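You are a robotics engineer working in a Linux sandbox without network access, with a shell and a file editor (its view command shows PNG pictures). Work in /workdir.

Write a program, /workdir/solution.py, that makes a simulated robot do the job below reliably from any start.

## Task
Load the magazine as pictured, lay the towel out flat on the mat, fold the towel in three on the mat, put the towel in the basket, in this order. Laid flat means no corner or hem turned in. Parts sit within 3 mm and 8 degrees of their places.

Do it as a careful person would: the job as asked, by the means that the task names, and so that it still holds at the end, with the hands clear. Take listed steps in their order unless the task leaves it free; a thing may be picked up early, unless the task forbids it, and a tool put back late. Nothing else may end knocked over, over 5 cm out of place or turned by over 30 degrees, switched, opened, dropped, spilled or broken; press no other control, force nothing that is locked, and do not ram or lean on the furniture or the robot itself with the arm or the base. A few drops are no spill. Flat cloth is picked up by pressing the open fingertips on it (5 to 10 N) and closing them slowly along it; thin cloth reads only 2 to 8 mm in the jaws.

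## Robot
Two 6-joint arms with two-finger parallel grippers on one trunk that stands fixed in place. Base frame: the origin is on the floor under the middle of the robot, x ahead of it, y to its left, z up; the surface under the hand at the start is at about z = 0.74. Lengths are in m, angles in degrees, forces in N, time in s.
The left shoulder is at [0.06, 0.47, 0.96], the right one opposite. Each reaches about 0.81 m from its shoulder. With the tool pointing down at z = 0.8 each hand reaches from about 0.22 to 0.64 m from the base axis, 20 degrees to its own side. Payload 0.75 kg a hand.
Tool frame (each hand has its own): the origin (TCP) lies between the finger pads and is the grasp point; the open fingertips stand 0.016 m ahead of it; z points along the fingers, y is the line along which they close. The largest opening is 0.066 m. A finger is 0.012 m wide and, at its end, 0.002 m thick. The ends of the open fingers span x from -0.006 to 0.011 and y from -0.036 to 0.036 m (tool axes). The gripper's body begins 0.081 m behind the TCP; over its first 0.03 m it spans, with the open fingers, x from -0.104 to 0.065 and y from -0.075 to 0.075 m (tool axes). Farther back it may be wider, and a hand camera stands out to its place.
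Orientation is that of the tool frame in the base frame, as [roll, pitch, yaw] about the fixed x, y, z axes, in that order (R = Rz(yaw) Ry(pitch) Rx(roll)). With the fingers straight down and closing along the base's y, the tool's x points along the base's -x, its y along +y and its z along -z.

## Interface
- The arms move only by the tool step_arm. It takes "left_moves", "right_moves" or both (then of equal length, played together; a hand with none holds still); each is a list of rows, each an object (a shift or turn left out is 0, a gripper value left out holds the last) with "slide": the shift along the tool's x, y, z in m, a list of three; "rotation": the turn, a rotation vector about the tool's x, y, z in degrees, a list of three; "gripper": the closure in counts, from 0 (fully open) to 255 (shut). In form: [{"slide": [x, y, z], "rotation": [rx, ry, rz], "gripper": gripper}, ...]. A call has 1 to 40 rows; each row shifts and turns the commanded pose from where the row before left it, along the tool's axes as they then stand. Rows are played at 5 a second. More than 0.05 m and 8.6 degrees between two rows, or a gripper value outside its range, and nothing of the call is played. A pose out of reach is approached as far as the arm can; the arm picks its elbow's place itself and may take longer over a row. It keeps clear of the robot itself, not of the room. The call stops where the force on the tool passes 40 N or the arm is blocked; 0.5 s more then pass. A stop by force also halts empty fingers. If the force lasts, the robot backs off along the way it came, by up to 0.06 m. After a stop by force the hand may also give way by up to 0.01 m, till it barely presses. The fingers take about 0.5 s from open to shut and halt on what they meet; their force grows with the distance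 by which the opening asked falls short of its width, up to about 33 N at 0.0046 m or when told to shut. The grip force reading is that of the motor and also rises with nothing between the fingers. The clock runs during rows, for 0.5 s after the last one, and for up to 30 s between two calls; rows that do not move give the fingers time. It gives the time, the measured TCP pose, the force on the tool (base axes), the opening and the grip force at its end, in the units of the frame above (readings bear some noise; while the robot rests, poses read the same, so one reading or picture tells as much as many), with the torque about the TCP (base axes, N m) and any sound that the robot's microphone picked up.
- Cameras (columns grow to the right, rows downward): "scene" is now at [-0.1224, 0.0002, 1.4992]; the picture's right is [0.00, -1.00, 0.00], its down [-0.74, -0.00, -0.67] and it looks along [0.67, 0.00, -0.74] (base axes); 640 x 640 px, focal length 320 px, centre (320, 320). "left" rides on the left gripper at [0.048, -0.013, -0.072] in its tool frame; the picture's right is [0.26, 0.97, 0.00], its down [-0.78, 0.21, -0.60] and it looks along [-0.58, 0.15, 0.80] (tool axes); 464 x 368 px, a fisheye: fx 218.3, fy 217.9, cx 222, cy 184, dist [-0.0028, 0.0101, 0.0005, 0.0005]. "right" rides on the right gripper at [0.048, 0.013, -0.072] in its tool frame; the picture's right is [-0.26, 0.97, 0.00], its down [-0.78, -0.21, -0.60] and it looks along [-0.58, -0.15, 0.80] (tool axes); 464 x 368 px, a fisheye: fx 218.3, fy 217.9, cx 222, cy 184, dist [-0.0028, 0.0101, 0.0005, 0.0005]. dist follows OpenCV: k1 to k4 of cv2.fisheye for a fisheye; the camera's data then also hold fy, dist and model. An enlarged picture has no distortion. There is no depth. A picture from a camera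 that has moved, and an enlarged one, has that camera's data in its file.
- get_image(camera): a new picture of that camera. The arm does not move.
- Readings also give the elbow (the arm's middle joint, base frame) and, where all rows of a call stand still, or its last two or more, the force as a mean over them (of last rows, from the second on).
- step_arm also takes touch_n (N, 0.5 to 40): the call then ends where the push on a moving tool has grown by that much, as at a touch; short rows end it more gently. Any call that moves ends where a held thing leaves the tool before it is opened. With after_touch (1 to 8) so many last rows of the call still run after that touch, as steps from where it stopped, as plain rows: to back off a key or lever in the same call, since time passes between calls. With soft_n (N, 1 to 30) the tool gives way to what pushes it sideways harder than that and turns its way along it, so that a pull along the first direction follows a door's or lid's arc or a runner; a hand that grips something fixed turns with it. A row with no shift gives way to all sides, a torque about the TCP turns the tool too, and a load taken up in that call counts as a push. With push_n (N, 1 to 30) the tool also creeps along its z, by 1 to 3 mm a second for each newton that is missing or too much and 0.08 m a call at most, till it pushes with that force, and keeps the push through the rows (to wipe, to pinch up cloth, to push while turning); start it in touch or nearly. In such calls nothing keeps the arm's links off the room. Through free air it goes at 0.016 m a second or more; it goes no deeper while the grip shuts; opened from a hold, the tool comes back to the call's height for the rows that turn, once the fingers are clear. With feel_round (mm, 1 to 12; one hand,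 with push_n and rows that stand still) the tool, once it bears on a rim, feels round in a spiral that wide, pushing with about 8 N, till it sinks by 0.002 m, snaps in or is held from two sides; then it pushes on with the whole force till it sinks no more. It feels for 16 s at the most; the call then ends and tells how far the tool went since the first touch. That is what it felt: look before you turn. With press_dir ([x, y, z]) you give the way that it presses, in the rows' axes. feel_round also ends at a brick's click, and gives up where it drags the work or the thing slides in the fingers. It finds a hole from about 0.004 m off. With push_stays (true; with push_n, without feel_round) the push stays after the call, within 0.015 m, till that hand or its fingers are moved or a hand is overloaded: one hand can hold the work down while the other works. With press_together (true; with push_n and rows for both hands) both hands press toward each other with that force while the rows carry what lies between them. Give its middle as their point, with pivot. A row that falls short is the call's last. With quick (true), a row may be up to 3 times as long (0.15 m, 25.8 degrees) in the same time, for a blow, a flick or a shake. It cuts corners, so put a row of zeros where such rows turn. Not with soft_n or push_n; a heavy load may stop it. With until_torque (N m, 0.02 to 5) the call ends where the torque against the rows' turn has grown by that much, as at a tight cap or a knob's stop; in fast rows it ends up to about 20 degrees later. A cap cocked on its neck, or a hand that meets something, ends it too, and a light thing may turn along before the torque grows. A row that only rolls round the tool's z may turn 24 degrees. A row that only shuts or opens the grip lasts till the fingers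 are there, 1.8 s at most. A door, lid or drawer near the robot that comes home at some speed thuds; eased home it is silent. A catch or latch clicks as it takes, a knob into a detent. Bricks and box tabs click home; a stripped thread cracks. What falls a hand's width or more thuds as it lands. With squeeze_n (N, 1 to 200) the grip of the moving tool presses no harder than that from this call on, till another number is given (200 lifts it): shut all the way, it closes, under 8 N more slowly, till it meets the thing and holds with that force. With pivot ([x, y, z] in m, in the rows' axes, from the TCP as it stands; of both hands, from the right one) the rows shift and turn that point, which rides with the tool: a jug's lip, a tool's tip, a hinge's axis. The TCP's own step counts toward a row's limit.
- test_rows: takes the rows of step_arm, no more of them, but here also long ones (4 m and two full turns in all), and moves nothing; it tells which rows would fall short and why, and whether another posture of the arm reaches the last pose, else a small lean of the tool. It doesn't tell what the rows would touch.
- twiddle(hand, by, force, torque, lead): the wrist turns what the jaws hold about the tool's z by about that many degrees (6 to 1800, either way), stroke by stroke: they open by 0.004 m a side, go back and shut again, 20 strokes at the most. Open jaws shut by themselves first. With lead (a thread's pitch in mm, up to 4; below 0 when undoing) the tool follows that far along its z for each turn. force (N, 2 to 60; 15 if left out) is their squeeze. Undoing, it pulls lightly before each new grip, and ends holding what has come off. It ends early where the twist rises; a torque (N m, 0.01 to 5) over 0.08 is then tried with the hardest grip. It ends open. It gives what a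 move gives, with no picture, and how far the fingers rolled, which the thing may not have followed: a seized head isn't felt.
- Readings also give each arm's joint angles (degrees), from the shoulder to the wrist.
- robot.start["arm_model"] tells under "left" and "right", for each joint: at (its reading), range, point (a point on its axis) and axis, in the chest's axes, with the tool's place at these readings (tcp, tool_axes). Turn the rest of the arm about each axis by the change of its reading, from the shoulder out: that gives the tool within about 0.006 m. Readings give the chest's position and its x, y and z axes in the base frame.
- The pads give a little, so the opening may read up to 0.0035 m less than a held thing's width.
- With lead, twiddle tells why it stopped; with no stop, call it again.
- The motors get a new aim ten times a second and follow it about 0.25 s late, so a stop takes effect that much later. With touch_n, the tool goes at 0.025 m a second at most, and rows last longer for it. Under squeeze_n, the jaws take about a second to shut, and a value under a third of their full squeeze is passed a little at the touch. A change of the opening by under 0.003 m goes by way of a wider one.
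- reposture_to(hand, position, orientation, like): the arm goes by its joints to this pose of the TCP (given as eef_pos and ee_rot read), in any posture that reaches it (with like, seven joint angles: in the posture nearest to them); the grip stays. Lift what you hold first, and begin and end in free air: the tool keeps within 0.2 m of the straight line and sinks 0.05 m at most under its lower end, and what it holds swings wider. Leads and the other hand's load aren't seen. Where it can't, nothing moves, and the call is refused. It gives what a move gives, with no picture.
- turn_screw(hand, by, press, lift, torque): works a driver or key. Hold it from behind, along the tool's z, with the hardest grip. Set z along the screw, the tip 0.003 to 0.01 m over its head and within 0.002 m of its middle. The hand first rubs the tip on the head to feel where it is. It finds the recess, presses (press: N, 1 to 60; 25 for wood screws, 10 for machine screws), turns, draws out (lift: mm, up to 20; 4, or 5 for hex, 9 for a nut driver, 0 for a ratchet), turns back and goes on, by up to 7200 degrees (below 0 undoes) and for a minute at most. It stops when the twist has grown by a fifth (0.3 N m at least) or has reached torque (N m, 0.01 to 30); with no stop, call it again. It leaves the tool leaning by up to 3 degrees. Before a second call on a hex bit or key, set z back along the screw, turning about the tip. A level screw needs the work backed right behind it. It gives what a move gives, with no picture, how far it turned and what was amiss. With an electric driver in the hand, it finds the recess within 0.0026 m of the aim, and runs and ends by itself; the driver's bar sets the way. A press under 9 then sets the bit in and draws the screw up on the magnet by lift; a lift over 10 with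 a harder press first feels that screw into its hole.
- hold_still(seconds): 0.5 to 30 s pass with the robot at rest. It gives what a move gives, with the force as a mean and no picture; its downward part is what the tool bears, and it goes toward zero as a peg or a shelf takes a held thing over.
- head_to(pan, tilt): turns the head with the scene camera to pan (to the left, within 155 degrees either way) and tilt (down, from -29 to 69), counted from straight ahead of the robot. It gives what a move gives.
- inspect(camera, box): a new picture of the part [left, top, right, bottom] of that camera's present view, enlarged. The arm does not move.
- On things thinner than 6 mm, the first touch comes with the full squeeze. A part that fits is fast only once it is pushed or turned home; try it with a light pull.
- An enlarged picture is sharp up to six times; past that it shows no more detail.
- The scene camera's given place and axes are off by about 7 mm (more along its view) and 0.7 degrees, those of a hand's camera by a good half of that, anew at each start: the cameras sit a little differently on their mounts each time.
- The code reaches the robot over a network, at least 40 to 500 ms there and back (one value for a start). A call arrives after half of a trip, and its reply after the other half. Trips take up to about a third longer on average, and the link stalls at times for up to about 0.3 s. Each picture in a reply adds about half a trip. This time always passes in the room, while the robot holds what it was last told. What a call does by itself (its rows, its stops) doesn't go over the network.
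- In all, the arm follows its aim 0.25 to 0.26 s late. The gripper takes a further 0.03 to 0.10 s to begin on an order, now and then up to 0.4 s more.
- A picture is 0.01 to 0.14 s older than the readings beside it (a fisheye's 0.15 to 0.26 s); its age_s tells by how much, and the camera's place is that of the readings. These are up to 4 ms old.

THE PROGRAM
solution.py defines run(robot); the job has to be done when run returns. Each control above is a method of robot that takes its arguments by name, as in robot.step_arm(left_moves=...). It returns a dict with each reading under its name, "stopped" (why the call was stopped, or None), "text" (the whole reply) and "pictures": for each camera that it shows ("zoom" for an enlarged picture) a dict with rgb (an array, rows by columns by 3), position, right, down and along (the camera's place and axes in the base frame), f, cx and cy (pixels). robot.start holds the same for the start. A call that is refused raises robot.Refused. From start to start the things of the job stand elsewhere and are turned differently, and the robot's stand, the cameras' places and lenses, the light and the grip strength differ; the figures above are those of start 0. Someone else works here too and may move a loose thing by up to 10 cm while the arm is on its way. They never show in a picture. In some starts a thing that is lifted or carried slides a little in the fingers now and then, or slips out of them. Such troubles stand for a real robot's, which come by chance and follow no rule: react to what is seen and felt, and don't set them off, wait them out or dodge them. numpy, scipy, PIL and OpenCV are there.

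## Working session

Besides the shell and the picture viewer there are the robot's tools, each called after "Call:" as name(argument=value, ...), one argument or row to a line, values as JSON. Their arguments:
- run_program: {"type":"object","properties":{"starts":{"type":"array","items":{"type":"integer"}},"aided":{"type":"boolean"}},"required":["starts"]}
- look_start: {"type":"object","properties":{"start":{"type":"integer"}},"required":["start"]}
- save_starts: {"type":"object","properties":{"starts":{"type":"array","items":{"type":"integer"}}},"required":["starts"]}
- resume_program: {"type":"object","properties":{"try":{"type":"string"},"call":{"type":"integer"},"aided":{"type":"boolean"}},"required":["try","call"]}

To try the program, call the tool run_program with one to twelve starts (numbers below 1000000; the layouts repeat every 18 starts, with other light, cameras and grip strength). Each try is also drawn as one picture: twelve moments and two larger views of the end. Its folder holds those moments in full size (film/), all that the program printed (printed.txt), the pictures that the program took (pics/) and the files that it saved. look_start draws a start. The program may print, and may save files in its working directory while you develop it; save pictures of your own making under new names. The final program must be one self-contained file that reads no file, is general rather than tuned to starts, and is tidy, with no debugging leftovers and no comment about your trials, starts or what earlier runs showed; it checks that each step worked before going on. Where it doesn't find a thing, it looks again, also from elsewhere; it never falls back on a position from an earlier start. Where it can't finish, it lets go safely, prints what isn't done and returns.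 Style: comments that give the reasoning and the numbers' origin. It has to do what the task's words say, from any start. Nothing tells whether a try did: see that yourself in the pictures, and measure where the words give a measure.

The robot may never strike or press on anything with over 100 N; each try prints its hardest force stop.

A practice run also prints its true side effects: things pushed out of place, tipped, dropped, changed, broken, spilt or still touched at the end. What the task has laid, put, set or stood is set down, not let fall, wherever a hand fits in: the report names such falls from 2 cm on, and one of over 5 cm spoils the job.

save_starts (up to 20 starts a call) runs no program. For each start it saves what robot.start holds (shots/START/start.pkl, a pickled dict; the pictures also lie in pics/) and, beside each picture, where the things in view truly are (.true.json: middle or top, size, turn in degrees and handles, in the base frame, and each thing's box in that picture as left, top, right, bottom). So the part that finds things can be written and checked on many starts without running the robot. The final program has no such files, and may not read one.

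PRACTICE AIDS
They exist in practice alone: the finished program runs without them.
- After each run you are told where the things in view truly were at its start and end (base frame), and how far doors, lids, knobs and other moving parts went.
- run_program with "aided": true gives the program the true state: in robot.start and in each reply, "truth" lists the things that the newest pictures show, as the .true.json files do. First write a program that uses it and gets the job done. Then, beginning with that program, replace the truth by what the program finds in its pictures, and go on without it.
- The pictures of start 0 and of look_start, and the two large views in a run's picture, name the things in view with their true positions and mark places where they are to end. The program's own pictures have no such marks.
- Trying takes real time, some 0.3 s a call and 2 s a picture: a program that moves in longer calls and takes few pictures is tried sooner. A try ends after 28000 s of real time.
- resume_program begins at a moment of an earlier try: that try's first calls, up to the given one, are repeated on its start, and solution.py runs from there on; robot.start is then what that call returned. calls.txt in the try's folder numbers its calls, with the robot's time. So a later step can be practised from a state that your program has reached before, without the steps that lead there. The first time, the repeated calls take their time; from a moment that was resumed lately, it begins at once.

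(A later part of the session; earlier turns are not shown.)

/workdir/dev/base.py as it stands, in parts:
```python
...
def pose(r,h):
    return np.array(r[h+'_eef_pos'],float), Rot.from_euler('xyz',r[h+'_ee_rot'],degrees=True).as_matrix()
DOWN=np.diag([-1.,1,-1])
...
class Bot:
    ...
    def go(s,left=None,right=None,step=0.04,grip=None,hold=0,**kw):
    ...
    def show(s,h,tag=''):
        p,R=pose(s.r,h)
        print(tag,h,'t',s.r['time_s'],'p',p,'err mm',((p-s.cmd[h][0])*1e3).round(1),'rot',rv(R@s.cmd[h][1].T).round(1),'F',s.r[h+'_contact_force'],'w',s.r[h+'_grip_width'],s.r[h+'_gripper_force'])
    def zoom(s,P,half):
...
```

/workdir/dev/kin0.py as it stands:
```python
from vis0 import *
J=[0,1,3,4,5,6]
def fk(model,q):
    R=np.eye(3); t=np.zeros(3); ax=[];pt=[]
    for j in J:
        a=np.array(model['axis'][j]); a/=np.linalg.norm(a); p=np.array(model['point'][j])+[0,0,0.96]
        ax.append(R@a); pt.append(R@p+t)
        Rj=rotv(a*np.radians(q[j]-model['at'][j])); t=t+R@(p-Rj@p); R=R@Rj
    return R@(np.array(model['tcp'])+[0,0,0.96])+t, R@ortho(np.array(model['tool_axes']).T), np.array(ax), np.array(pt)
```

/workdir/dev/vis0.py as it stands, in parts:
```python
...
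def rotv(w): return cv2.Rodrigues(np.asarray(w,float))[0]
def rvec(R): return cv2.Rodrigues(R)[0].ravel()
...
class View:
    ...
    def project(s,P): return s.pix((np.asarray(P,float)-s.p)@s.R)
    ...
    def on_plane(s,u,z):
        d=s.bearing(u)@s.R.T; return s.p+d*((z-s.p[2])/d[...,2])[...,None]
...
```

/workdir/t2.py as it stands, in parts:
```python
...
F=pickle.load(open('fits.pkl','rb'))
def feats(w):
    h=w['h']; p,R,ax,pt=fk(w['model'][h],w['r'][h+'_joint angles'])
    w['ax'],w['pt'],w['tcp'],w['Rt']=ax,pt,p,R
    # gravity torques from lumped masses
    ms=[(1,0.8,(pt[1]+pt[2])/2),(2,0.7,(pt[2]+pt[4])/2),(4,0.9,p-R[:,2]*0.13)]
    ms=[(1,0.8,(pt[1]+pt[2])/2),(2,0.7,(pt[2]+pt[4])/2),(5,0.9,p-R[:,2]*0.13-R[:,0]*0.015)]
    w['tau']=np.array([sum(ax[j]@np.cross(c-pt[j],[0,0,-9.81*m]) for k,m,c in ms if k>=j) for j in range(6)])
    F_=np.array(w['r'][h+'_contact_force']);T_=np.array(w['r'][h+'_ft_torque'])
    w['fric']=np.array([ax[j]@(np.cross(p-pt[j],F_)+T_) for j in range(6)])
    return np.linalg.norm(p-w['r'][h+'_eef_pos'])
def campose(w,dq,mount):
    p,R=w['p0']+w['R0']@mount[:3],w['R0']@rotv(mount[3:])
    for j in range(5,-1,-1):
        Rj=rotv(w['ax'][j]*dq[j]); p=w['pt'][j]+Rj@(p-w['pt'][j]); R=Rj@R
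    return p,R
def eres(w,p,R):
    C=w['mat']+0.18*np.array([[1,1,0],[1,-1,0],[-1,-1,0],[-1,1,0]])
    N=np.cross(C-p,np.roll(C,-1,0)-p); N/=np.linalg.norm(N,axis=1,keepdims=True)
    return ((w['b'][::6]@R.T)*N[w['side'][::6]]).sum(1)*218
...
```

```bash
cd /workdir; cat > t3.py <<'E'
import sys; sys.path.insert(0,'dev')
from t2 import *
from PIL import Image
def fingertips(v,tcp_guess_pts):
    # silhouette's far end for each finger
    g=v.rgb[...,1].astype(np.float32); g=cv2.GaussianBlur(g,(0,0),0.7)
    bg=np.median(g[:120]); fg=np.percentile(g,15)
    S=4; G=cv2.resize(g,None,fx=S,fy=S,interpolation=cv2.INTER_CUBIC); m=(G<(bg+fg)/2).astype(np.uint8)
    return m,S
crops=[]
for f,W in F.items():
    D=pickle.load(open(f,'rb'))
    for h in('left','right'):
        V=[w for w in W if w['h']==h and w['sg'].max()<0.012]
        for w in V: feats(w)
        def res(x): return np.concatenate([eres(w,*campose(w,x[:6],x[6:12])) for w in V]+[x[:6]/0.05,x[6:9]/0.004,x[9:12]/0.007])
        x=least_squares(res,np.zeros(12),loss='cauchy',f_scale=0.5).x
        O=[];Dd=[]
        for w in [w for w in D['fing'] if w['h']==h][:3]:
            v=View(w['pic']); r=w['r']; Rt=Rot.from_euler('xyz',r[h+'_ee_rot'],degrees=True).as_matrix(); pt=np.array(r[h+'_eef_pos'])
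            v.p=Rt.T@(v.p+v.R@x[6:9]-pt); v.R=Rt.T@v.R@rotv(x[9:]); wd=r[h+'_grip_width']
            m,S=fingertips(v,None)
            cs=np.concatenate([c[:,0] for c in cv2.findContours(m,cv2.RETR_EXTERNAL,cv2.CHAIN_APPROX_NONE)[0]]); u=(cs+0.5)/S-0.5
            for sg in(-1,1):
                u0=v.project([0,sg*(wd/2+0.001),0.016]); near=u[np.linalg.norm(u-u0,axis=1)<50]
                P=v.on_plane(near,0.016); k=P[:,0].argmax(); top=P[P[:,0]>P[k,0]-0.0004]
                O.append([wd*1e3,top[:,0].mean()*1e3,(top[:,1].min()-sg*wd/2)*1e3,(top[:,1].max()-sg*wd/2)*1e3])
                if 'start0' in f or 'start7' in f:
                    c=np.round(near[k]).astype(int); im=np.pad(v.rgb,((60,60),(60,60),(0,0)))[c[1]+30:c[1]+110,c[0]+20:c[0]+100]
                    crops.append(cv2.resize((255*(im/255.)**0.6).astype(np.uint8),(240,240),interpolation=cv2.INTER_CUBIC))
        print(f[5:15],h,(x[6:9]*1e3).round(1),np.array(O).round(1).tolist(), 'cam',v.p, )
Image.fromarray(np.vstack([np.hstack(crops[i*6:i*6+6]) for i in range(4)])).save('m.png')
E
python3 t3.py
```

```text
006_start0 left [-2.8 -0.9 -6.7] [[66.0, 7.4, -3.4, -1.3], [66.0, 15.7, -0.4, -0.2], [40.1, 7.4, -3.3, -1.5], [40.1, 7.6, -1.5, 0.8], [22.1, 7.5, -3.4, -1.7], [22.1, 7.6, -1.7, 0.5]] cam [ 0.052  -0.0176 -0.0764]
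006_start0 right [ -3.2  -7.1 -11. ] [[66.0, 11.3, -2.9, -0.5], [66.0, 11.7, 0.6, 2.9], [40.1, 11.9, -2.0, 0.4], [40.1, 12.2, 0.6, 2.4], [22.1, 11.9, -1.7, 0.4], [22.1, 12.1, 0.5, 2.3]] cam [ 0.0605  0.0125 -0.077 ]
006_start4 left [-1.9  9.6  7.4] [[65.9, 6.0, -2.0, 1.0], [65.9, 13.1, -2.6, -2.3], [40.2, 5.9, -1.3, 1.3], [40.2, 5.7, 1.3, 4.4], [21.8, 5.9, -1.4, 1.0], [21.8, 5.7, 1.4, 4.2]] cam [ 0.0379 -0.0111 -0.0711]
006_start4 right [ 0.3 -2.  -1. ] [[65.9, 8.9, -5.1, -2.3], [65.9, 9.5, -0.5, 1.9], [40.2, 9.1, -4.8, -2.2], [40.2, 9.6, -1.4, 0.7], [21.8, 9.4, -4.1, -1.6], [21.8, 9.7, -0.9, 1.0]] cam [ 0.051   0.0138 -0.0726]
006_start7 left [1.1 3.3 0. ] [[65.9, 7.8, -3.0, -0.4], [65.9, 11.3, 7.9, 8.2], [40.0, 8.0, -2.7, -0.3], [40.0, 7.8, 0.0, 2.7], [21.9, 8.0, -2.2, -0.2], [21.9, 7.8, 0.2, 2.7]] cam [ 0.0465 -0.0102 -0.0738]
006_start7 right [-4.4 -1.4  0.3] [[65.9, 7.6, -2.8, -0.1], [65.9, 8.1, 0.6, 3.0], [40.0, 7.4, -2.3, 0.0], [40.0, 7.8, 0.5, 2.5], [21.9, 7.8, -2.1, -0.0], [21.9, 8.1, 0.4, 2.4]] cam [ 0.0506  0.009  -0.0716]
006_start9 left [-0.5 -0.5  3. ] [[66.0, 7.0, -2.2, 0.1], [66.0, 14.4, -0.3, 0.9], [40.0, 7.0, -1.9, 0.1], [40.0, 6.9, 0.3, 2.7], [22.1, 7.3, -1.5, 0.3], [22.1, 7.2, 0.3, 2.7]] cam [ 0.0479 -0.0124 -0.0688]
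006_start9 right [ 0.2 -3.8 -6.3] [[66.0, 8.4, -4.3, -1.8], [66.0, 8.4, -0.8, 1.4], [40.0, 8.2, -3.9, -1.6], [40.0, 8.3, -0.7, 1.1], [22.1, 8.3, -3.5, -1.3], [22.1, 8.4, -0.9, 0.8]] cam [ 0.055   0.0145 -0.0755]
```

View /workdir/m.png

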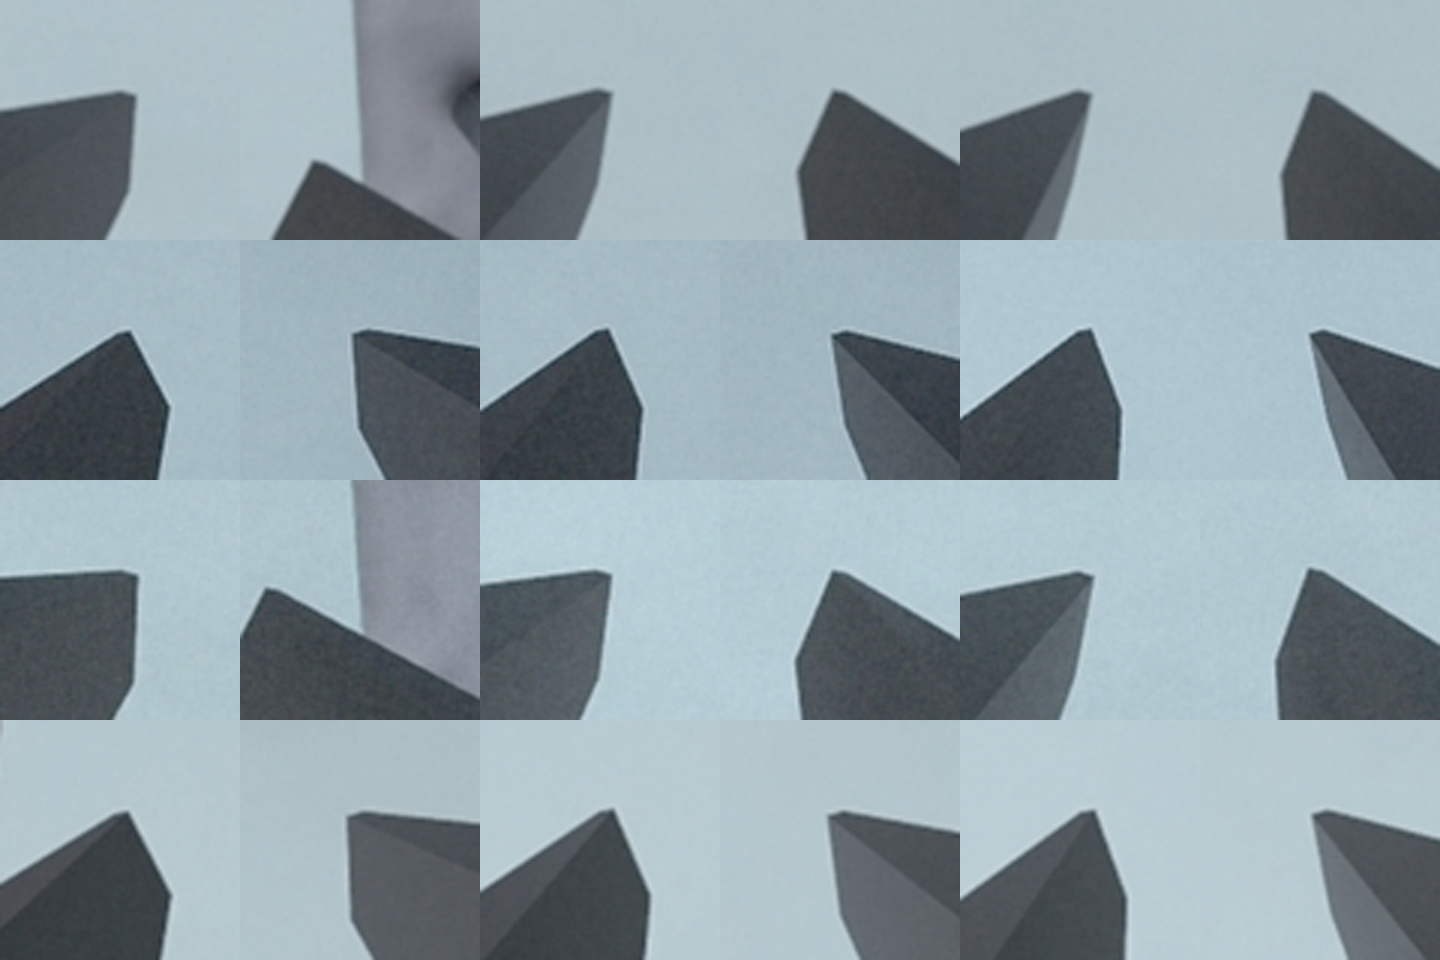

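```bash
cd /workdir; cat >> dev/kin0.py <<'E'
def ik(model,q,p,R):
    q=np.array(q,float)
    for _ in range(20):
        pp,RR,ax,pt=fk(model,q); e=np.r_[p-pp,rvec(R@RR.T)]
        Jm=np.vstack([np.cross(ax,pp-pt).T,ax.T]); q[J]+=np.degrees(np.linalg.solve(Jm,e))
        if np.abs(e).max()<1e-7: break
    return q
E
cat > t4.py <<'E'
import sys; sys.path.insert(0,'dev')
from t2 import *
for f,W in F.items():
    D=pickle.load(open(f,'rb'))
    for h in('left','right'):
        V=[w for w in D['views'] if w['h']==h]; M=D['start']['arm_model'][h]; A=[];B=[];S=[];T=[]; qp=None
        for w in V:
            w['model']=D['start']['arm_model']; feats(w); r=w['r']; q=r[h+'_joint angles']
            qm=ik(M,q,np.array(r[h+'_eef_pos']),Rot.from_euler('xyz',r[h+'_ee_rot'],degrees=True).as_matrix())
            qc=ik(M,q,*w['cmd']); A.append((qc-qm)[J]); B.append(w['fric']); S.append(np.sign(qc-qp)[J] if qp is not None else np.zeros(6)); qp=qc; T.append(w['tau'])
        A,B,S,T=map(np.array,(A,B,S,T))
        if 'start0' in f and h=='left':
            for a,b_,s in zip(A,B,S): print(a.round(2),b_.round(2),s)
        ok=np.abs(A).max(1)<4
        print(f[5:15],h,(~ok).sum())
        for j in range(6):
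            X=np.c_[B[:,j],T[:,j],np.ones(len(A))][ok]; c=np.linalg.lstsq(X,A[ok,j],rcond=None)[0]
            X2=np.c_[S[:,j],T[:,j],np.ones(len(A))][ok]; c2=np.linalg.lstsq(X2,A[ok,j],rcond=None)[0]
            if 'start0' in f or 'start7' in f: print('  j',j,'byforce',c.round(3),(X@c-A[ok,j]).std().round(3),'bysign',c2.round(3),(X2@c2-A[ok,j]).std().round(3))
print(M)
E
python3 t4.py
```

```text
[ 0.42  1.1  -1.27 -0.19  0.55  0.08] [-0.49  1.6   4.99 -0.15  3.27  0.03] [0. 0. 0. 0. 0. 0.]
[ 0.38 -0.55 -0.02 -0.09  0.28 -0.09] [ 0.12  0.05 -3.61 -0.34 -2.64  0.03] [ 1. -1.  1. -1.  1. -1.]
[ 0.28  0.74 -0.36  0.1  -0.45  0.19] [ 0.1   1.1   4.36 -0.26  3.08 -0.03] [-1.  1. -1.  1. -1.  1.]
[ 0.29 -0.94  0.07 -0.05 -0.17 -0.36] [ 0.06  0.15 -3.94  0.02 -2.57  0.05] [-1. -1.  1. -1.  1. -1.]
[ 0.27  1.17 -1.49  0.44  0.64  0.48] [ 0.86  1.19  4.64 -0.37  3.48 -0.02] [ 1.  1. -1.  1.  1.  1.]
[-0.28 -0.74  0.01 -0.25 -0.53 -0.48] [ 0.36 -0.17 -4.17  0.37 -2.47  0.06] [-1. -1.  1. -1. -1. -1.]
[ 0.18  0.97 -1.73 -0.03  0.82 -0.06] [-1.01  0.91  2.36 -0.14  3.13  0.03] [ 1.  1. -1. -1.  1.  1.]
[ 0.17 -0.68 -0.9   0.33  0.19 -0.03] [-0.16  0.29 -3.88 -0.04 -2.38 -0.09] [ 1. -1.  1.  1. -1.  1.]
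[ 0.14 -0.    0.54 -0.2  -0.44 -0.26] [ 0.52  2.23  3.93 -0.1   3.8   0.09] [-1.  1. -1.  1.  1. -1.]
[ 0.23 -1.64  0.61 -0.1  -0.29  0.31] [ 0.25  0.45 -4.04 -0.18 -2.87 -0.02] [ 1. -1.  1. -1. -1.  1.]
[-0.02 -0.95 -0.76  0.08  0.33 -0.43] [ 0.13  2.57  1.64 -0.44 -0.23  0.05] [-1. -1.  1.  1. -1. -1.]
[ 0.16  0.88 -0.19 -0.43 -0.23  0.56] [-1.1   0.57  3.96  0.06  2.35 -0.02] [ 1.  1.  1. -1. -1.  1.]
[-0.06  0.04  0.92 -0.03 -0.35 -0.49] [ 0.52  2.04  4.13 -0.01  3.93  0.12] [-1.  1. -1.  1.  1. -1.]
[ 0.23 -1.54  0.68  0.08 -0.58 -0.23] [-0.37  0.42 -3.86  0.05 -2.42 -0.08] [ 1. -1.  1.  1. -1. -1.]
[ 0.12  0.8  -0.53  0.01  0.15  0.22] [ 0.03  1.12  4.17  0.14  2.59 -0.03] [ 1.  1. -1. -1.  1.  1.]
[-0.22  0.36  0.34  0.39 -0.31 -0.15] [-0.09  1.89  5.02 -0.23  3.96 -0.02] [-1.  1. -1.  1.  1.  1.]
[ 0.12 -0.52 -0.3  -0.27  0.15 -0.05] [ 0.9   1.87  2.99  0.14  1.59 -0.01] [-1. -1.  1.  1.  1. -1.]
[ 0.31 -0.65 -0.35 -0.13  0.86  0.68] [-0.07  0.27 -3.24  0.07 -2.36 -0.01] [ 1. -1.  1. -1. -1.  1.]
[-0.11  0.79 -0.53  0.1  -0.15 -0.2 ] [ 0.4   0.89  3.79 -0.3   2.34  0.02] [-1.  1. -1.  1. -1. -1.]
[ 0.15  0.22  0.67  0.64 -0.5  -0.16] [ 1.39  3.03  5.27 -0.32  4.75  0.01] [ 1.  1. -1.  1.  1.  1.]
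006_start0 left 0
  j 0 byforce [-0.061  0.     0.145] 0.181 bysign [0.101 0.    0.133] 0.156
  j 1 byforce [-0.044  0.286 -1.922] 0.751 bysign [ 0.771 -0.02   0.041] 0.468
  j 2 byforce [-0.004 -0.843  2.792] 0.702 bysign [-0.035 -0.946  3.159] 0.701
  j 3 byforce [-0.69  -0.193 -0.055] 0.212 bysign [0.206 0.763 0.006] 0.208
  j 4 byforce [-0.002 -0.619  0.046] 0.447 bysign [ 0.041 -0.485  0.032] 0.445
  j 5 byforce [-3.349 -4.231  0.032] 0.271 bysign [ 0.236 -2.236 -0.021] 0.225
006_start0 right 0
  j 0 byforce [-0.083  0.     0.111] 0.203 bysign [0.127 0.    0.134] 0.17
  j 1 byforce [ 0.331  0.264 -1.631] 0.739 bysign [ 0.807 -0.15   0.857] 0.611
  j 2 byforce [-0.145 -0.313  1.252] 0.866 bysign [ 0.202 -0.883  3.121] 0.938
  j 3 byforce [-0.016  0.597 -0.299] 0.234 bysign [ 0.109  0.991 -0.286] 0.216
  j 4 byforce [ 0.076 -0.19  -0.135] 0.49 bysign [ 0.057 -0.246 -0.084] 0.51
  j 5 byforce [0.357 4.653 0.128] 0.277 bysign [0.107 5.651 0.151] 0.259
006_start4 left 0
006_start4 right 0
006_start7 left 0
  j 0 byforce [-0.098  0.     0.001] 0.15 bysign [0.07 0.   0.02] 0.146
  j 1 byforce [-0.007  0.112 -1.023] 0.892 bysign [ 1.094 -0.329  1.898] 0.434
  j 2 byforce [-0.096  0.098 -0.169] 0.419 bysign [ 0.284  0.029 -0.058] 0.493
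  j 3 byforce [-0.315  0.428  0.192] 0.257 bysign [0.161 0.895 0.186] 0.226
  j 4 byforce [ 0.01 -0.44 -0.19] 0.317 bysign [ 0.167  0.202 -0.295] 0.285
  j 5 byforce [-3.153  0.846 -0.055] 0.22 bysign [ 0.152  2.306 -0.065] 0.215
006_start7 right 0
  j 0 byforce [-0.13   0.     0.138] 0.233 bysign [0.089 0.    0.113] 0.23
  j 1 byforce [ 0.157  0.083 -0.564] 0.746 bysign [ 0.658 -0.105  0.727] 0.592
  j 2 byforce [-0.07   0.102 -0.205] 0.458 bysign [ 0.291  0.349 -1.133] 0.449
  j 3 byforce [-0.106  1.009 -0.261] 0.31 bysign [ 0.134  1.513 -0.254] 0.292
  j 4 byforce [ 0.001 -1.114  0.036] 0.306 bysign [ 0.154 -0.599 -0.008] 0.274
  j 5 byforce [-0.687 -2.763  0.167] 0.445 bysign [ 0.185 -2.223  0.156] 0.407
006_start9 left 0
006_start9 right 0
{'at': [53.1, 22.53, 0.0, 74.02, -0.09, 84.18, 53.06], 'range': [[-175.0, 175.0], [-104.0, 70.0], [0.0, 0.0], [2.0, 178.0], [-175.0, 175.0], [-105.0, 126.0], [-175.0, 175.0]], 'point': [[0.06, -0.47, -0.0481], [0.06, -0.47, 0.0], [0.06, -0.47, 0.0], [0.1621, -0.3341, 0.2543], [0.2814, -0.1752, 0.2315], [0.341, -0.0958, 0.2201], [0.3403, -0.0969, 0.1153]], 'axis': [[0.0, 0.0, 1.0], [-0.7997, 0.6004, 0.0], [0.0, 0.0, 0.0], [-0.7997, 0.6004, 0.0], [0.5965, 0.7945, -0.114], [-0.7998, 0.6003, -0.0015], [-0.0064, -0.011, -0.9999]], 'slides': [False, False, False, False, False, False, False], 'tcp': [0.3398, -0.098, 0.0203], 'tool_axes': [[-1.0, -0.0001, 0.0056], [-0.0002, 0.9999, -0.011], [-0.0056, -0.011, -0.9999]]}
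```

```bash
cd /workdir; cat > dev/e5.py <<'E'
def run(robot):
    b=Bot(robot); M=robot.start['arm_model']['left']; h='left'
    def qm():
        return ik(M,b.r[h+'_joint angles'],*pose(b.r,h))
    L=[]
    for P in ([0.5,0.22,0.86],[0.3,0.4,0.84]):
        b.r=robot.reposture_to(hand=h,position=P,orientation=[180,0,180]); b.cmd[h]=(np.array(P),DOWN); b.show(h,'repost')
        qc=ik(M,b.r[h+'_joint angles'],*b.cmd[h])
        st=np.array([0.06,0.18,0,-0.18,0.1,0.12,0.12])
        for k,s in enumerate([0,0]+[1]*12+[-1]*20+[1]*16+[0,0]+[-10,1,1,-1,10,-10,10,-6,6,-6,6,-3,3]):
            qc=qc+s*st; b.go(left=fk(M,qc)[:2])
            L.append((s,qc[J],qm()[J],b.r[h+'_contact_force'],b.r[h+'_ft_torque'],b.r['time_s']))
    pickle.dump(L,open('j.pkl','wb'))
E
(cat dev/base.py dev/vis0.py; tail -n +2 dev/kin0.py; cat dev/e5.py) > solution.py
```

```text
(no output)
```

Call:
run_program(
  starts=[0,9],
)

```text
start 0: the program ran to its end; ended at 159 s after 132 calls; force stops 0; side effects: none; picture: runs/007_start0/film.png
truly, at the start (base frame, m): plain weld tip middle [0.448, 0.213, 0.751], turned 18.0 degrees; plain weld tip middle [0.493, 0.367, 0.751], turned -99.0 degrees; plain weld tip middle [0.407, 0.33, 0.751], turned 72.0 degrees; plain weld tip middle [0.455, 0.5, 0.751], turned 86.0 degrees; plain weld tip middle [0.417, 0.292, 0.751], turned 19.0 degrees; coated weld tip middle [0.507, 0.185, 0.751], turned -117.0 degrees; coated weld tip middle [0.344, 0.35, 0.751], turned -109.0 degrees; coated weld tip middle [0.396, 0.485, 0.751], turned -16.0 degrees; coated weld tip middle [0.432, 0.372, 0.751], turned 55.0 degrees; coated weld tip middle [0.478, 0.319, 0.751], turned 169.0 degrees; magazine cover middle [0.62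, 0.415, 0.75], turned 9.0 degrees; towel middle [0.464, -0.33, 0.759], its own corners [[0.489, -0.303, 0.741], [0.511, -0.411, 0.741], [0.496, -0.441, 0.748], [0.361, -0.245, 0.741]], 35% lying open; mat top [0.52, -0.025, 0.744], turned -90.0 degrees; basket top [0.672, -0.422, 0.744], turned -93.0 degrees
truly, at the end (base frame, m): plain weld tip middle [0.448, 0.213, 0.751], turned 18.0 degrees; plain weld tip middle [0.493, 0.367, 0.751], turned -99.0 degrees; plain weld tip middle [0.407, 0.33, 0.751], turned 72.0 degrees; plain weld tip middle [0.455, 0.5, 0.751], turned 86.0 degrees; plain weld tip middle [0.417, 0.292, 0.751], turned 19.0 degrees; coated weld tip middle [0.507, 0.185, 0.751], turned -117.0 degrees; coated weld tip middle [0.344, 0.35, 0.751], turned -109.0 degrees; coated weld tip middle [0.396, 0.485, 0.751], turned -16.0 degrees; coated weld tip middle [0.432, 0.372, 0.751], turned 55.0 degrees; coated weld tip middle [0.478, 0.319, 0.751], turned 169.0 degrees; magazine cover middle [0.62, 0.415, 0.75], turned 9.0 degrees; towel middle [0.464, -0.33, 0.759], its own corners [[0.489, -0.303, 0.741], [0.511, -0.411, 0.741], [0.496, -0.441, 0.748], [0.361, -0.245, 0.741]], 35% lying open; mat top [0.52, -0.025, 0.744], turned -90.0 degrees; basket top [0.672, -0.422, 0.744], turned -93.0 degrees
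repost left t 1.4 p [0.4977 0.2193 0.8581] err mm [-2.3 -0.7 -1.9] rot [0.3 0.5 0.2] F [0.9, 0.2, 4.1] w 0.066 0.0
repost left t 81.0 p [0.2976 0.3993 0.8336] err mm [-2.4 -0.7 -6.4] rot [ 0.3  1.7 -0. ] F [9.8, -4.7, -5.0] w 0.066 0.1

start 9: the program ran to its end; ended at 105 s after 132 calls; force stops 0; side effects: none; picture: runs/007_start9/film.png
truly, at the start (base frame, m): plain weld tip middle [0.314, 0.238, 0.751], turned 111.0 degrees; plain weld tip middle [0.317, 0.282, 0.751], turned -37.0 degrees; plain weld tip middle [0.281, 0.539, 0.751], turned -37.0 degrees; plain weld tip middle [0.491, 0.401, 0.751], turned 167.0 degrees; plain weld tip middle [0.395, 0.302, 0.751], turned -171.0 degrees; coated weld tip middle [0.389, 0.246, 0.751], turned -81.0 degrees; coated weld tip middle [0.532, 0.379, 0.751], turned 155.0 degrees; coated weld tip middle [0.416, 0.404, 0.751], turned -46.0 degrees; coated weld tip middle [0.337, 0.358, 0.751], turned -165.0 degrees; coated weld tip middle [0.29, 0.338, 0.751], turned -124.0 degrees; magazine cover middle [0.654, 0.415, 0.75], turned -61.0 degrees; towel middle [0.388, -0.425, 0.758], its own corners [[0.4, -0.396, 0.745], [0.428, -0.503, 0.741], [0.435, -0.525, 0.743], [0.286, -0.363, 0.743]], 31% lying open; mat top [0.47, -0.025, 0.744], turned -90.0 degrees; basket top [0.738, -0.393, 0.744], turned -103.0 degrees
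truly, at the end (base frame, m): plain weld tip middle [0.314, 0.238, 0.751], turned 111.0 degrees; plain weld tip middle [0.317, 0.282, 0.751], turned -37.0 degrees; plain weld tip middle [0.281, 0.539, 0.751], turned -37.0 degrees; plain weld tip middle [0.491, 0.401, 0.751], turned 167.0 degrees; plain weld tip middle [0.395, 0.302, 0.751], turned -171.0 degrees; coated weld tip middle [0.389, 0.246, 0.751], turned -81.0 degrees; coated weld tip middle [0.532, 0.379, 0.751], turned 155.0 degrees; coated weld tip middle [0.416, 0.404, 0.751], turned -46.0 degrees; coated weld tip middle [0.337, 0.358, 0.751], turned -165.0 degrees; coated weld tip middle [0.29, 0.338, 0.751], turned -124.0 degrees; magazine cover middle [0.654, 0.415, 0.75], turned -61.0 degrees; towel middle [0.388, -0.425, 0.758], its own corners [[0.4, -0.396, 0.745], [0.428, -0.503, 0.741], [0.435, -0.525, 0.743], [0.286, -0.363, 0.743]], 31% lying open; mat top [0.47, -0.025, 0.744], turned -90.0 degrees; basket top [0.738, -0.393, 0.744], turned -103.0 degrees
repost left t 1.5 p [0.4945 0.2218 0.8549] err mm [-5.5  1.8 -5.1] rot [0.6 1.1 0.2] F [-12.3, 6.8, 1.8] w 0.066 0.0
repost left t 54.2 p [0.2966 0.3997 0.8335] err mm [-3.4 -0.3 -6.5] rot [ 0.5  1.7 -0.1] F [9.2, -3.2, -3.5] w 0.066 0.0
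```

```bash
cd /workdir; cat > plot.py <<'E'
import numpy as np, cv2
def plot(series,w=300,h=220,title=''):
    im=np.full((h,w,3),255,np.uint8); A=np.concatenate([np.asarray(s,float) for s in series]); lo,hi=A.min(0),A.max(0); hi=np.maximum(hi,lo+1e-6)
    f=lambda p:np.round(np.c_[10+(p[:,0]-lo[0])/(hi[0]-lo[0])*(w-20),h-10-(p[:,1]-lo[1])/(hi[1]-lo[1])*(h-35)]).astype(np.int32)
    if lo[1]<0<hi[1]: cv2.polylines(im,[f(np.array([[lo[0],0],[hi[0],0]]))],False,(200,200,200))
    for s,c in zip(series,[(255,0,0),(0,0,255),(0,150,0),(0,150,150),(150,0,150),(0,0,0)]*5):
        P=f(np.asarray(s,float)); cv2.polylines(im,[P],False,c,1,cv2.LINE_AA)
        for p in P: cv2.circle(im,tuple(map(int,p)),1,c,-1)
    cv2.putText(im,f'{title} y[{lo[1]:.2f},{hi[1]:.2f}]',(4,14),0,0.45,(0,0,0)); return im
E
python3 - <<'E'
import pickle,glob,numpy as np,cv2
from plot import plot
rows=[]
for f in sorted(glob.glob('runs/007_*/j.pkl')):
    L=pickle.load(open(f,'rb')); n=len(L)//2
    for part in (L[:n],L[n:]):
        C=np.array([l[1] for l in part]);Q=np.array([l[2] for l in part]); t=np.arange(len(C))
        rows.append(np.hstack([plot([np.c_[t,C[:,j]-Q[:,j]]],title=f'j{j} cmd-q') for j in range(6)]))
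cv2.imwrite('m.png',np.vstack(rows))
E
```

```text
(no output)
```

View /workdir/m.png

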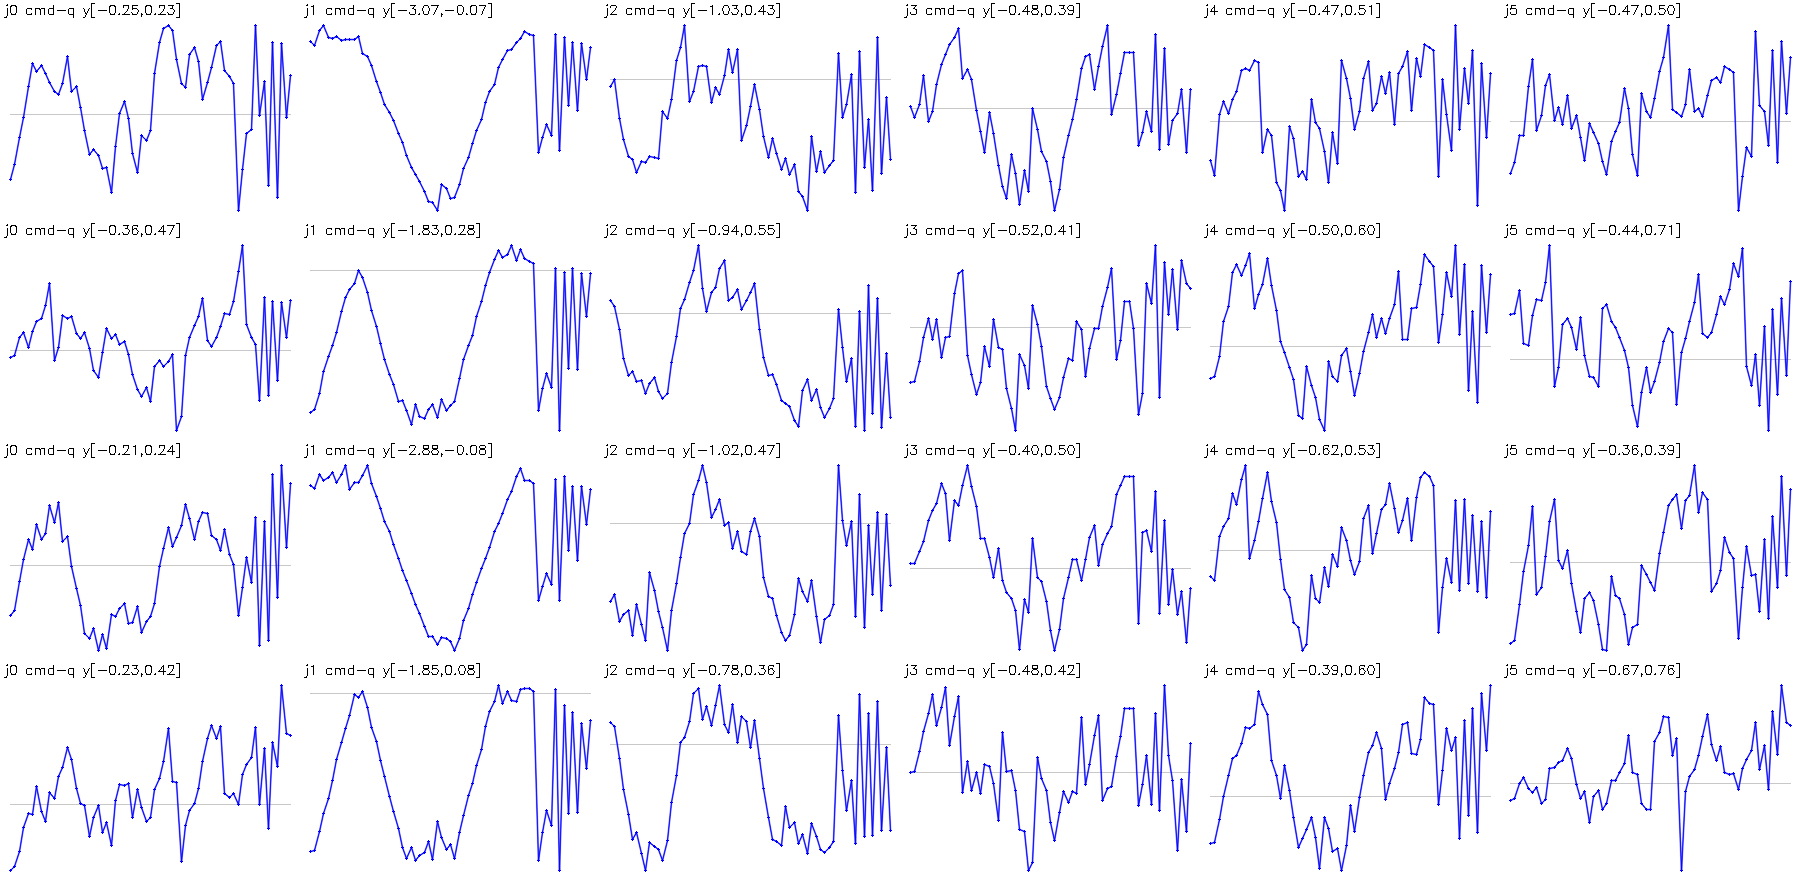

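```bash
cd /workdir; python3 - <<'E'
import pickle,glob,numpy as np,cv2
from plot import plot
rows=[]
for f in sorted(glob.glob('runs/007_*/j.pkl')):
    L=pickle.load(open(f,'rb')); n=len(L)//2
    for part in (L[:n],):
        C=np.array([l[1] for l in part])[:52];Q=np.array([l[2] for l in part])[:52]; t=np.arange(len(C))
        for js in ((0,1,2),(3,4,5)):
            rows.append(np.hstack([plot([np.c_[t,C[:,j]-C[0,j]],np.c_[t,Q[:,j]-C[0,j]]],w=600,h=280,title=f'j{j}') for j in js]))
cv2.imwrite('m.png',np.vstack(rows))
E
```

```text
(no output)
```

View /workdir/m.png

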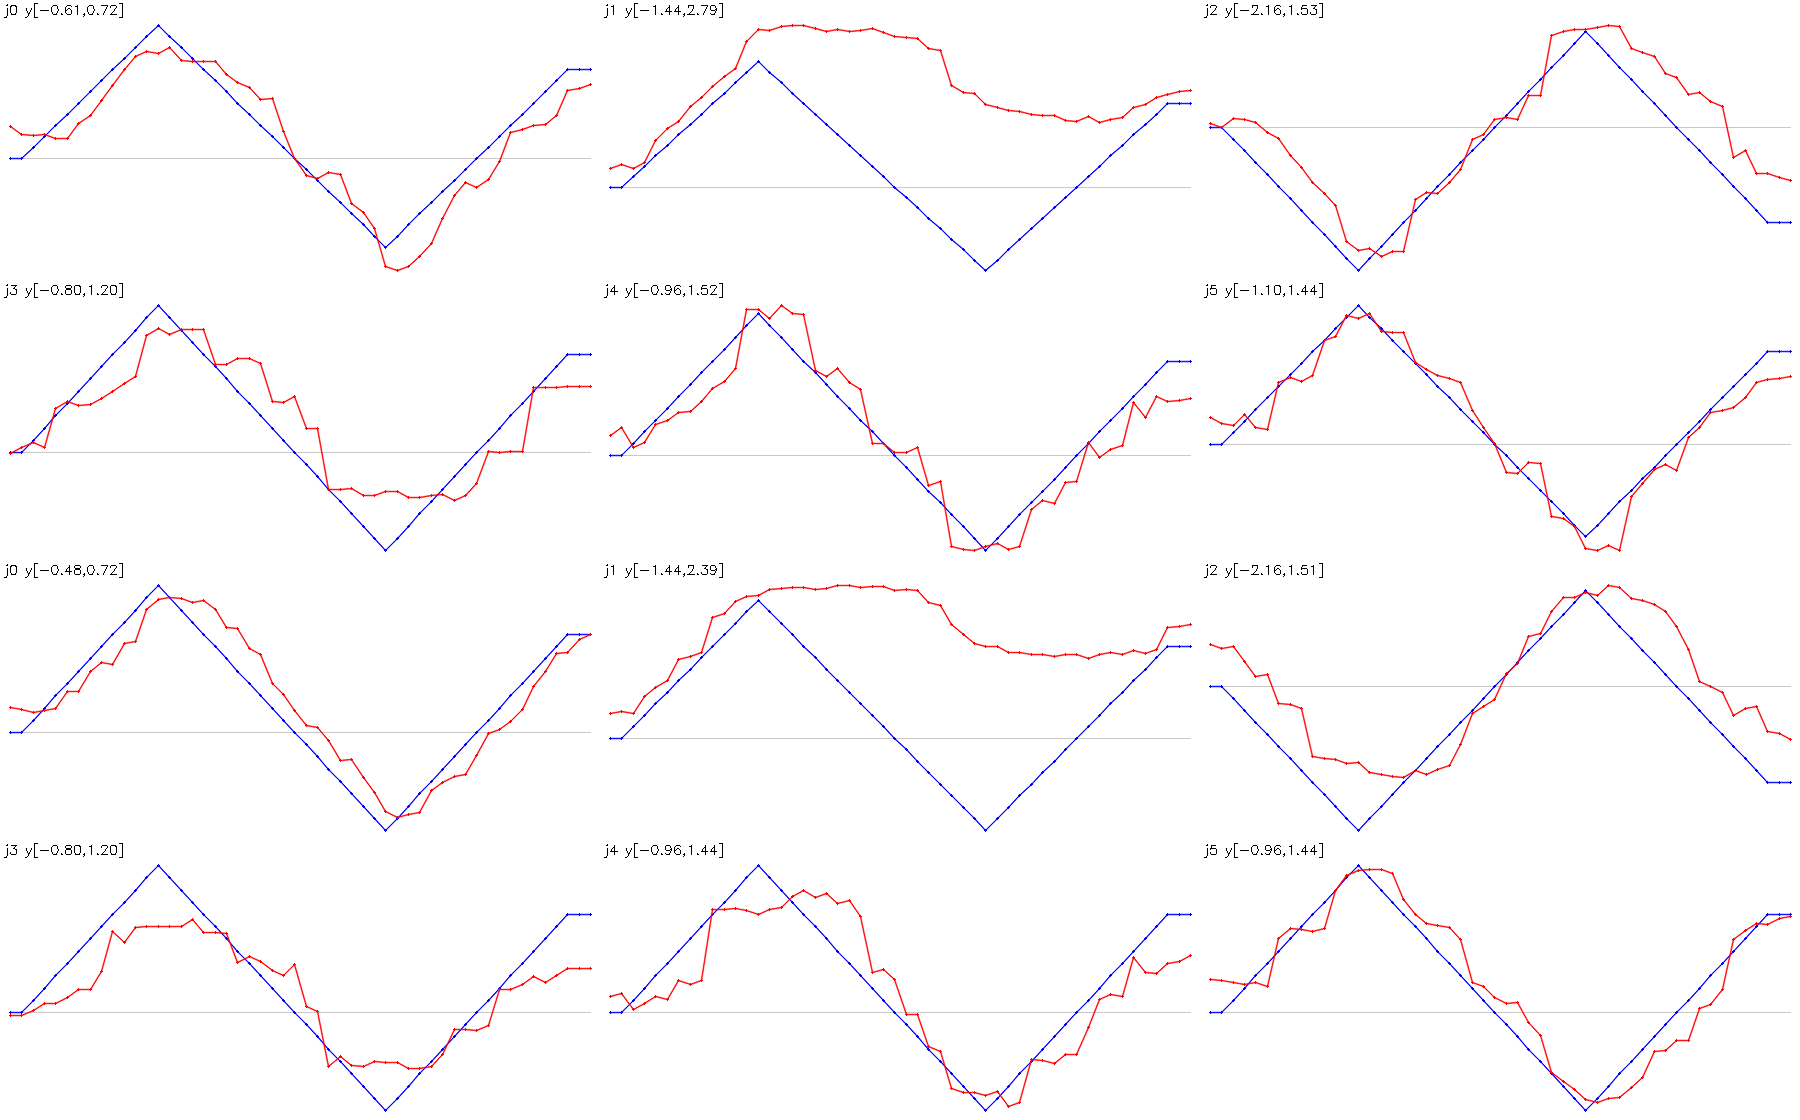

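```bash
mkdir -p /workdir/src; cd /workdir; python3 - <<'E'
# stiffness from the force readings
import sys; sys.path.insert(0,'dev')
from kin0 import *
import glob
for f,st in (('runs/007_start0/j.pkl',0),('runs/007_start9/j.pkl',9)):
    L=pickle.load(open(f,'rb')); M=pickle.load(open(f'shots/{st}/start.pkl','rb'))['arm_model']['left']; n=len(L)//2
    for part in (L[:n],L[n:]):
        A=[];B=[];B2=[]
        for s,qc,q,F,T,t in part:
            q7=np.insert(q,2,0); p,R,ax,pt=fk(M,q7); A.append(np.radians(qc-q)); W=pt[4]
            B.append([ax[j]@(np.cross(W-pt[j],F)) for j in range(3)]+[ax[j]@T for j in range(3,6)])
            B2.append([ax[j]@(np.cross(p-pt[j],F)+T) for j in range(6)])
        A,B,B2=map(np.array,(A,B,B2))
        print(st,[ (np.polyfit(A[:,j],B[:,j],1).round(2).tolist(),np.corrcoef(A[:,j],B[:,j])[0,1].round(2)) for j in range(6)])
        print('  ',[ (np.polyfit(A[:,j],B2[:,j],1).round(2).tolist(),np.corrcoef(A[:,j],B2[:,j])[0,1].round(2)) for j in range(6)])
E
```

```text
0 [([-81.55, 0.1], np.float64(-0.53)), ([-115.03, -2.4], np.float64(-0.98)), ([-139.61, -0.55], np.float64(-0.72)), ([-17.64, -0.01], np.float64(-0.78)), ([-18.15, 0.0], np.float64(-0.35)), ([-8.48, 0.01], np.float64(-0.54))]
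   [([-58.07, 0.09], np.float64(-0.42)), ([3.34, 0.46], np.float64(0.05)), ([-389.33, -1.79], np.float64(-0.75)), ([-37.49, 0.01], np.float64(-0.8)), ([271.59, -0.06], np.float64(0.51)), ([-8.35, 0.01], np.float64(-0.54))]
0 [([-21.79, 0.03], np.float64(-0.26)), ([-99.89, -0.84], np.float64(-0.95)), ([-161.8, -0.56], np.float64(-0.89)), ([-11.43, -0.02], np.float64(-0.51)), ([-23.53, 0.03], np.float64(-0.57)), ([-5.65, 0.01], np.float64(-0.36))]
   [([-12.57, 0.02], np.float64(-0.16)), ([11.08, 0.58], np.float64(0.29)), ([-333.47, -1.59], np.float64(-0.9)), ([-26.57, -0.03], np.float64(-0.6)), ([219.61, -0.51], np.float64(0.8)), ([-5.6, 0.01], np.float64(-0.36))]
9 [([-96.18, 0.0], np.float64(-0.56)), ([-107.23, -2.15], np.float64(-0.97)), ([-141.82, -0.46], np.float64(-0.82)), ([-13.14, 0.0], np.float64(-0.7)), ([-35.61, -0.02], np.float64(-0.63)), ([-6.91, -0.01], np.float64(-0.56))]
   [([-75.53, 0.02], np.float64(-0.48)), ([18.86, 0.99], np.float64(0.28)), ([-375.71, -1.55], np.float64(-0.81)), ([-26.03, 0.02], np.float64(-0.59)), ([270.85, 0.26], np.float64(0.63)), ([-6.88, -0.01], np.float64(-0.56))]
9 [([-37.99, 0.06], np.float64(-0.35)), ([-92.25, -0.86], np.float64(-0.96)), ([-201.12, -0.57], np.float64(-0.93)), ([-8.86, -0.01], np.float64(-0.45)), ([-41.3, 0.08], np.float64(-0.71)), ([-4.31, 0.0], np.float64(-0.29))]
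   [([-26.79, 0.06], np.float64(-0.27)), ([14.27, 0.66], np.float64(0.37)), ([-382.72, -1.44], np.float64(-0.93)), ([-26.72, 0.0], np.float64(-0.57)), ([225.96, -0.55], np.float64(0.85)), ([-4.3, 0.0], np.float64(-0.29))]
```

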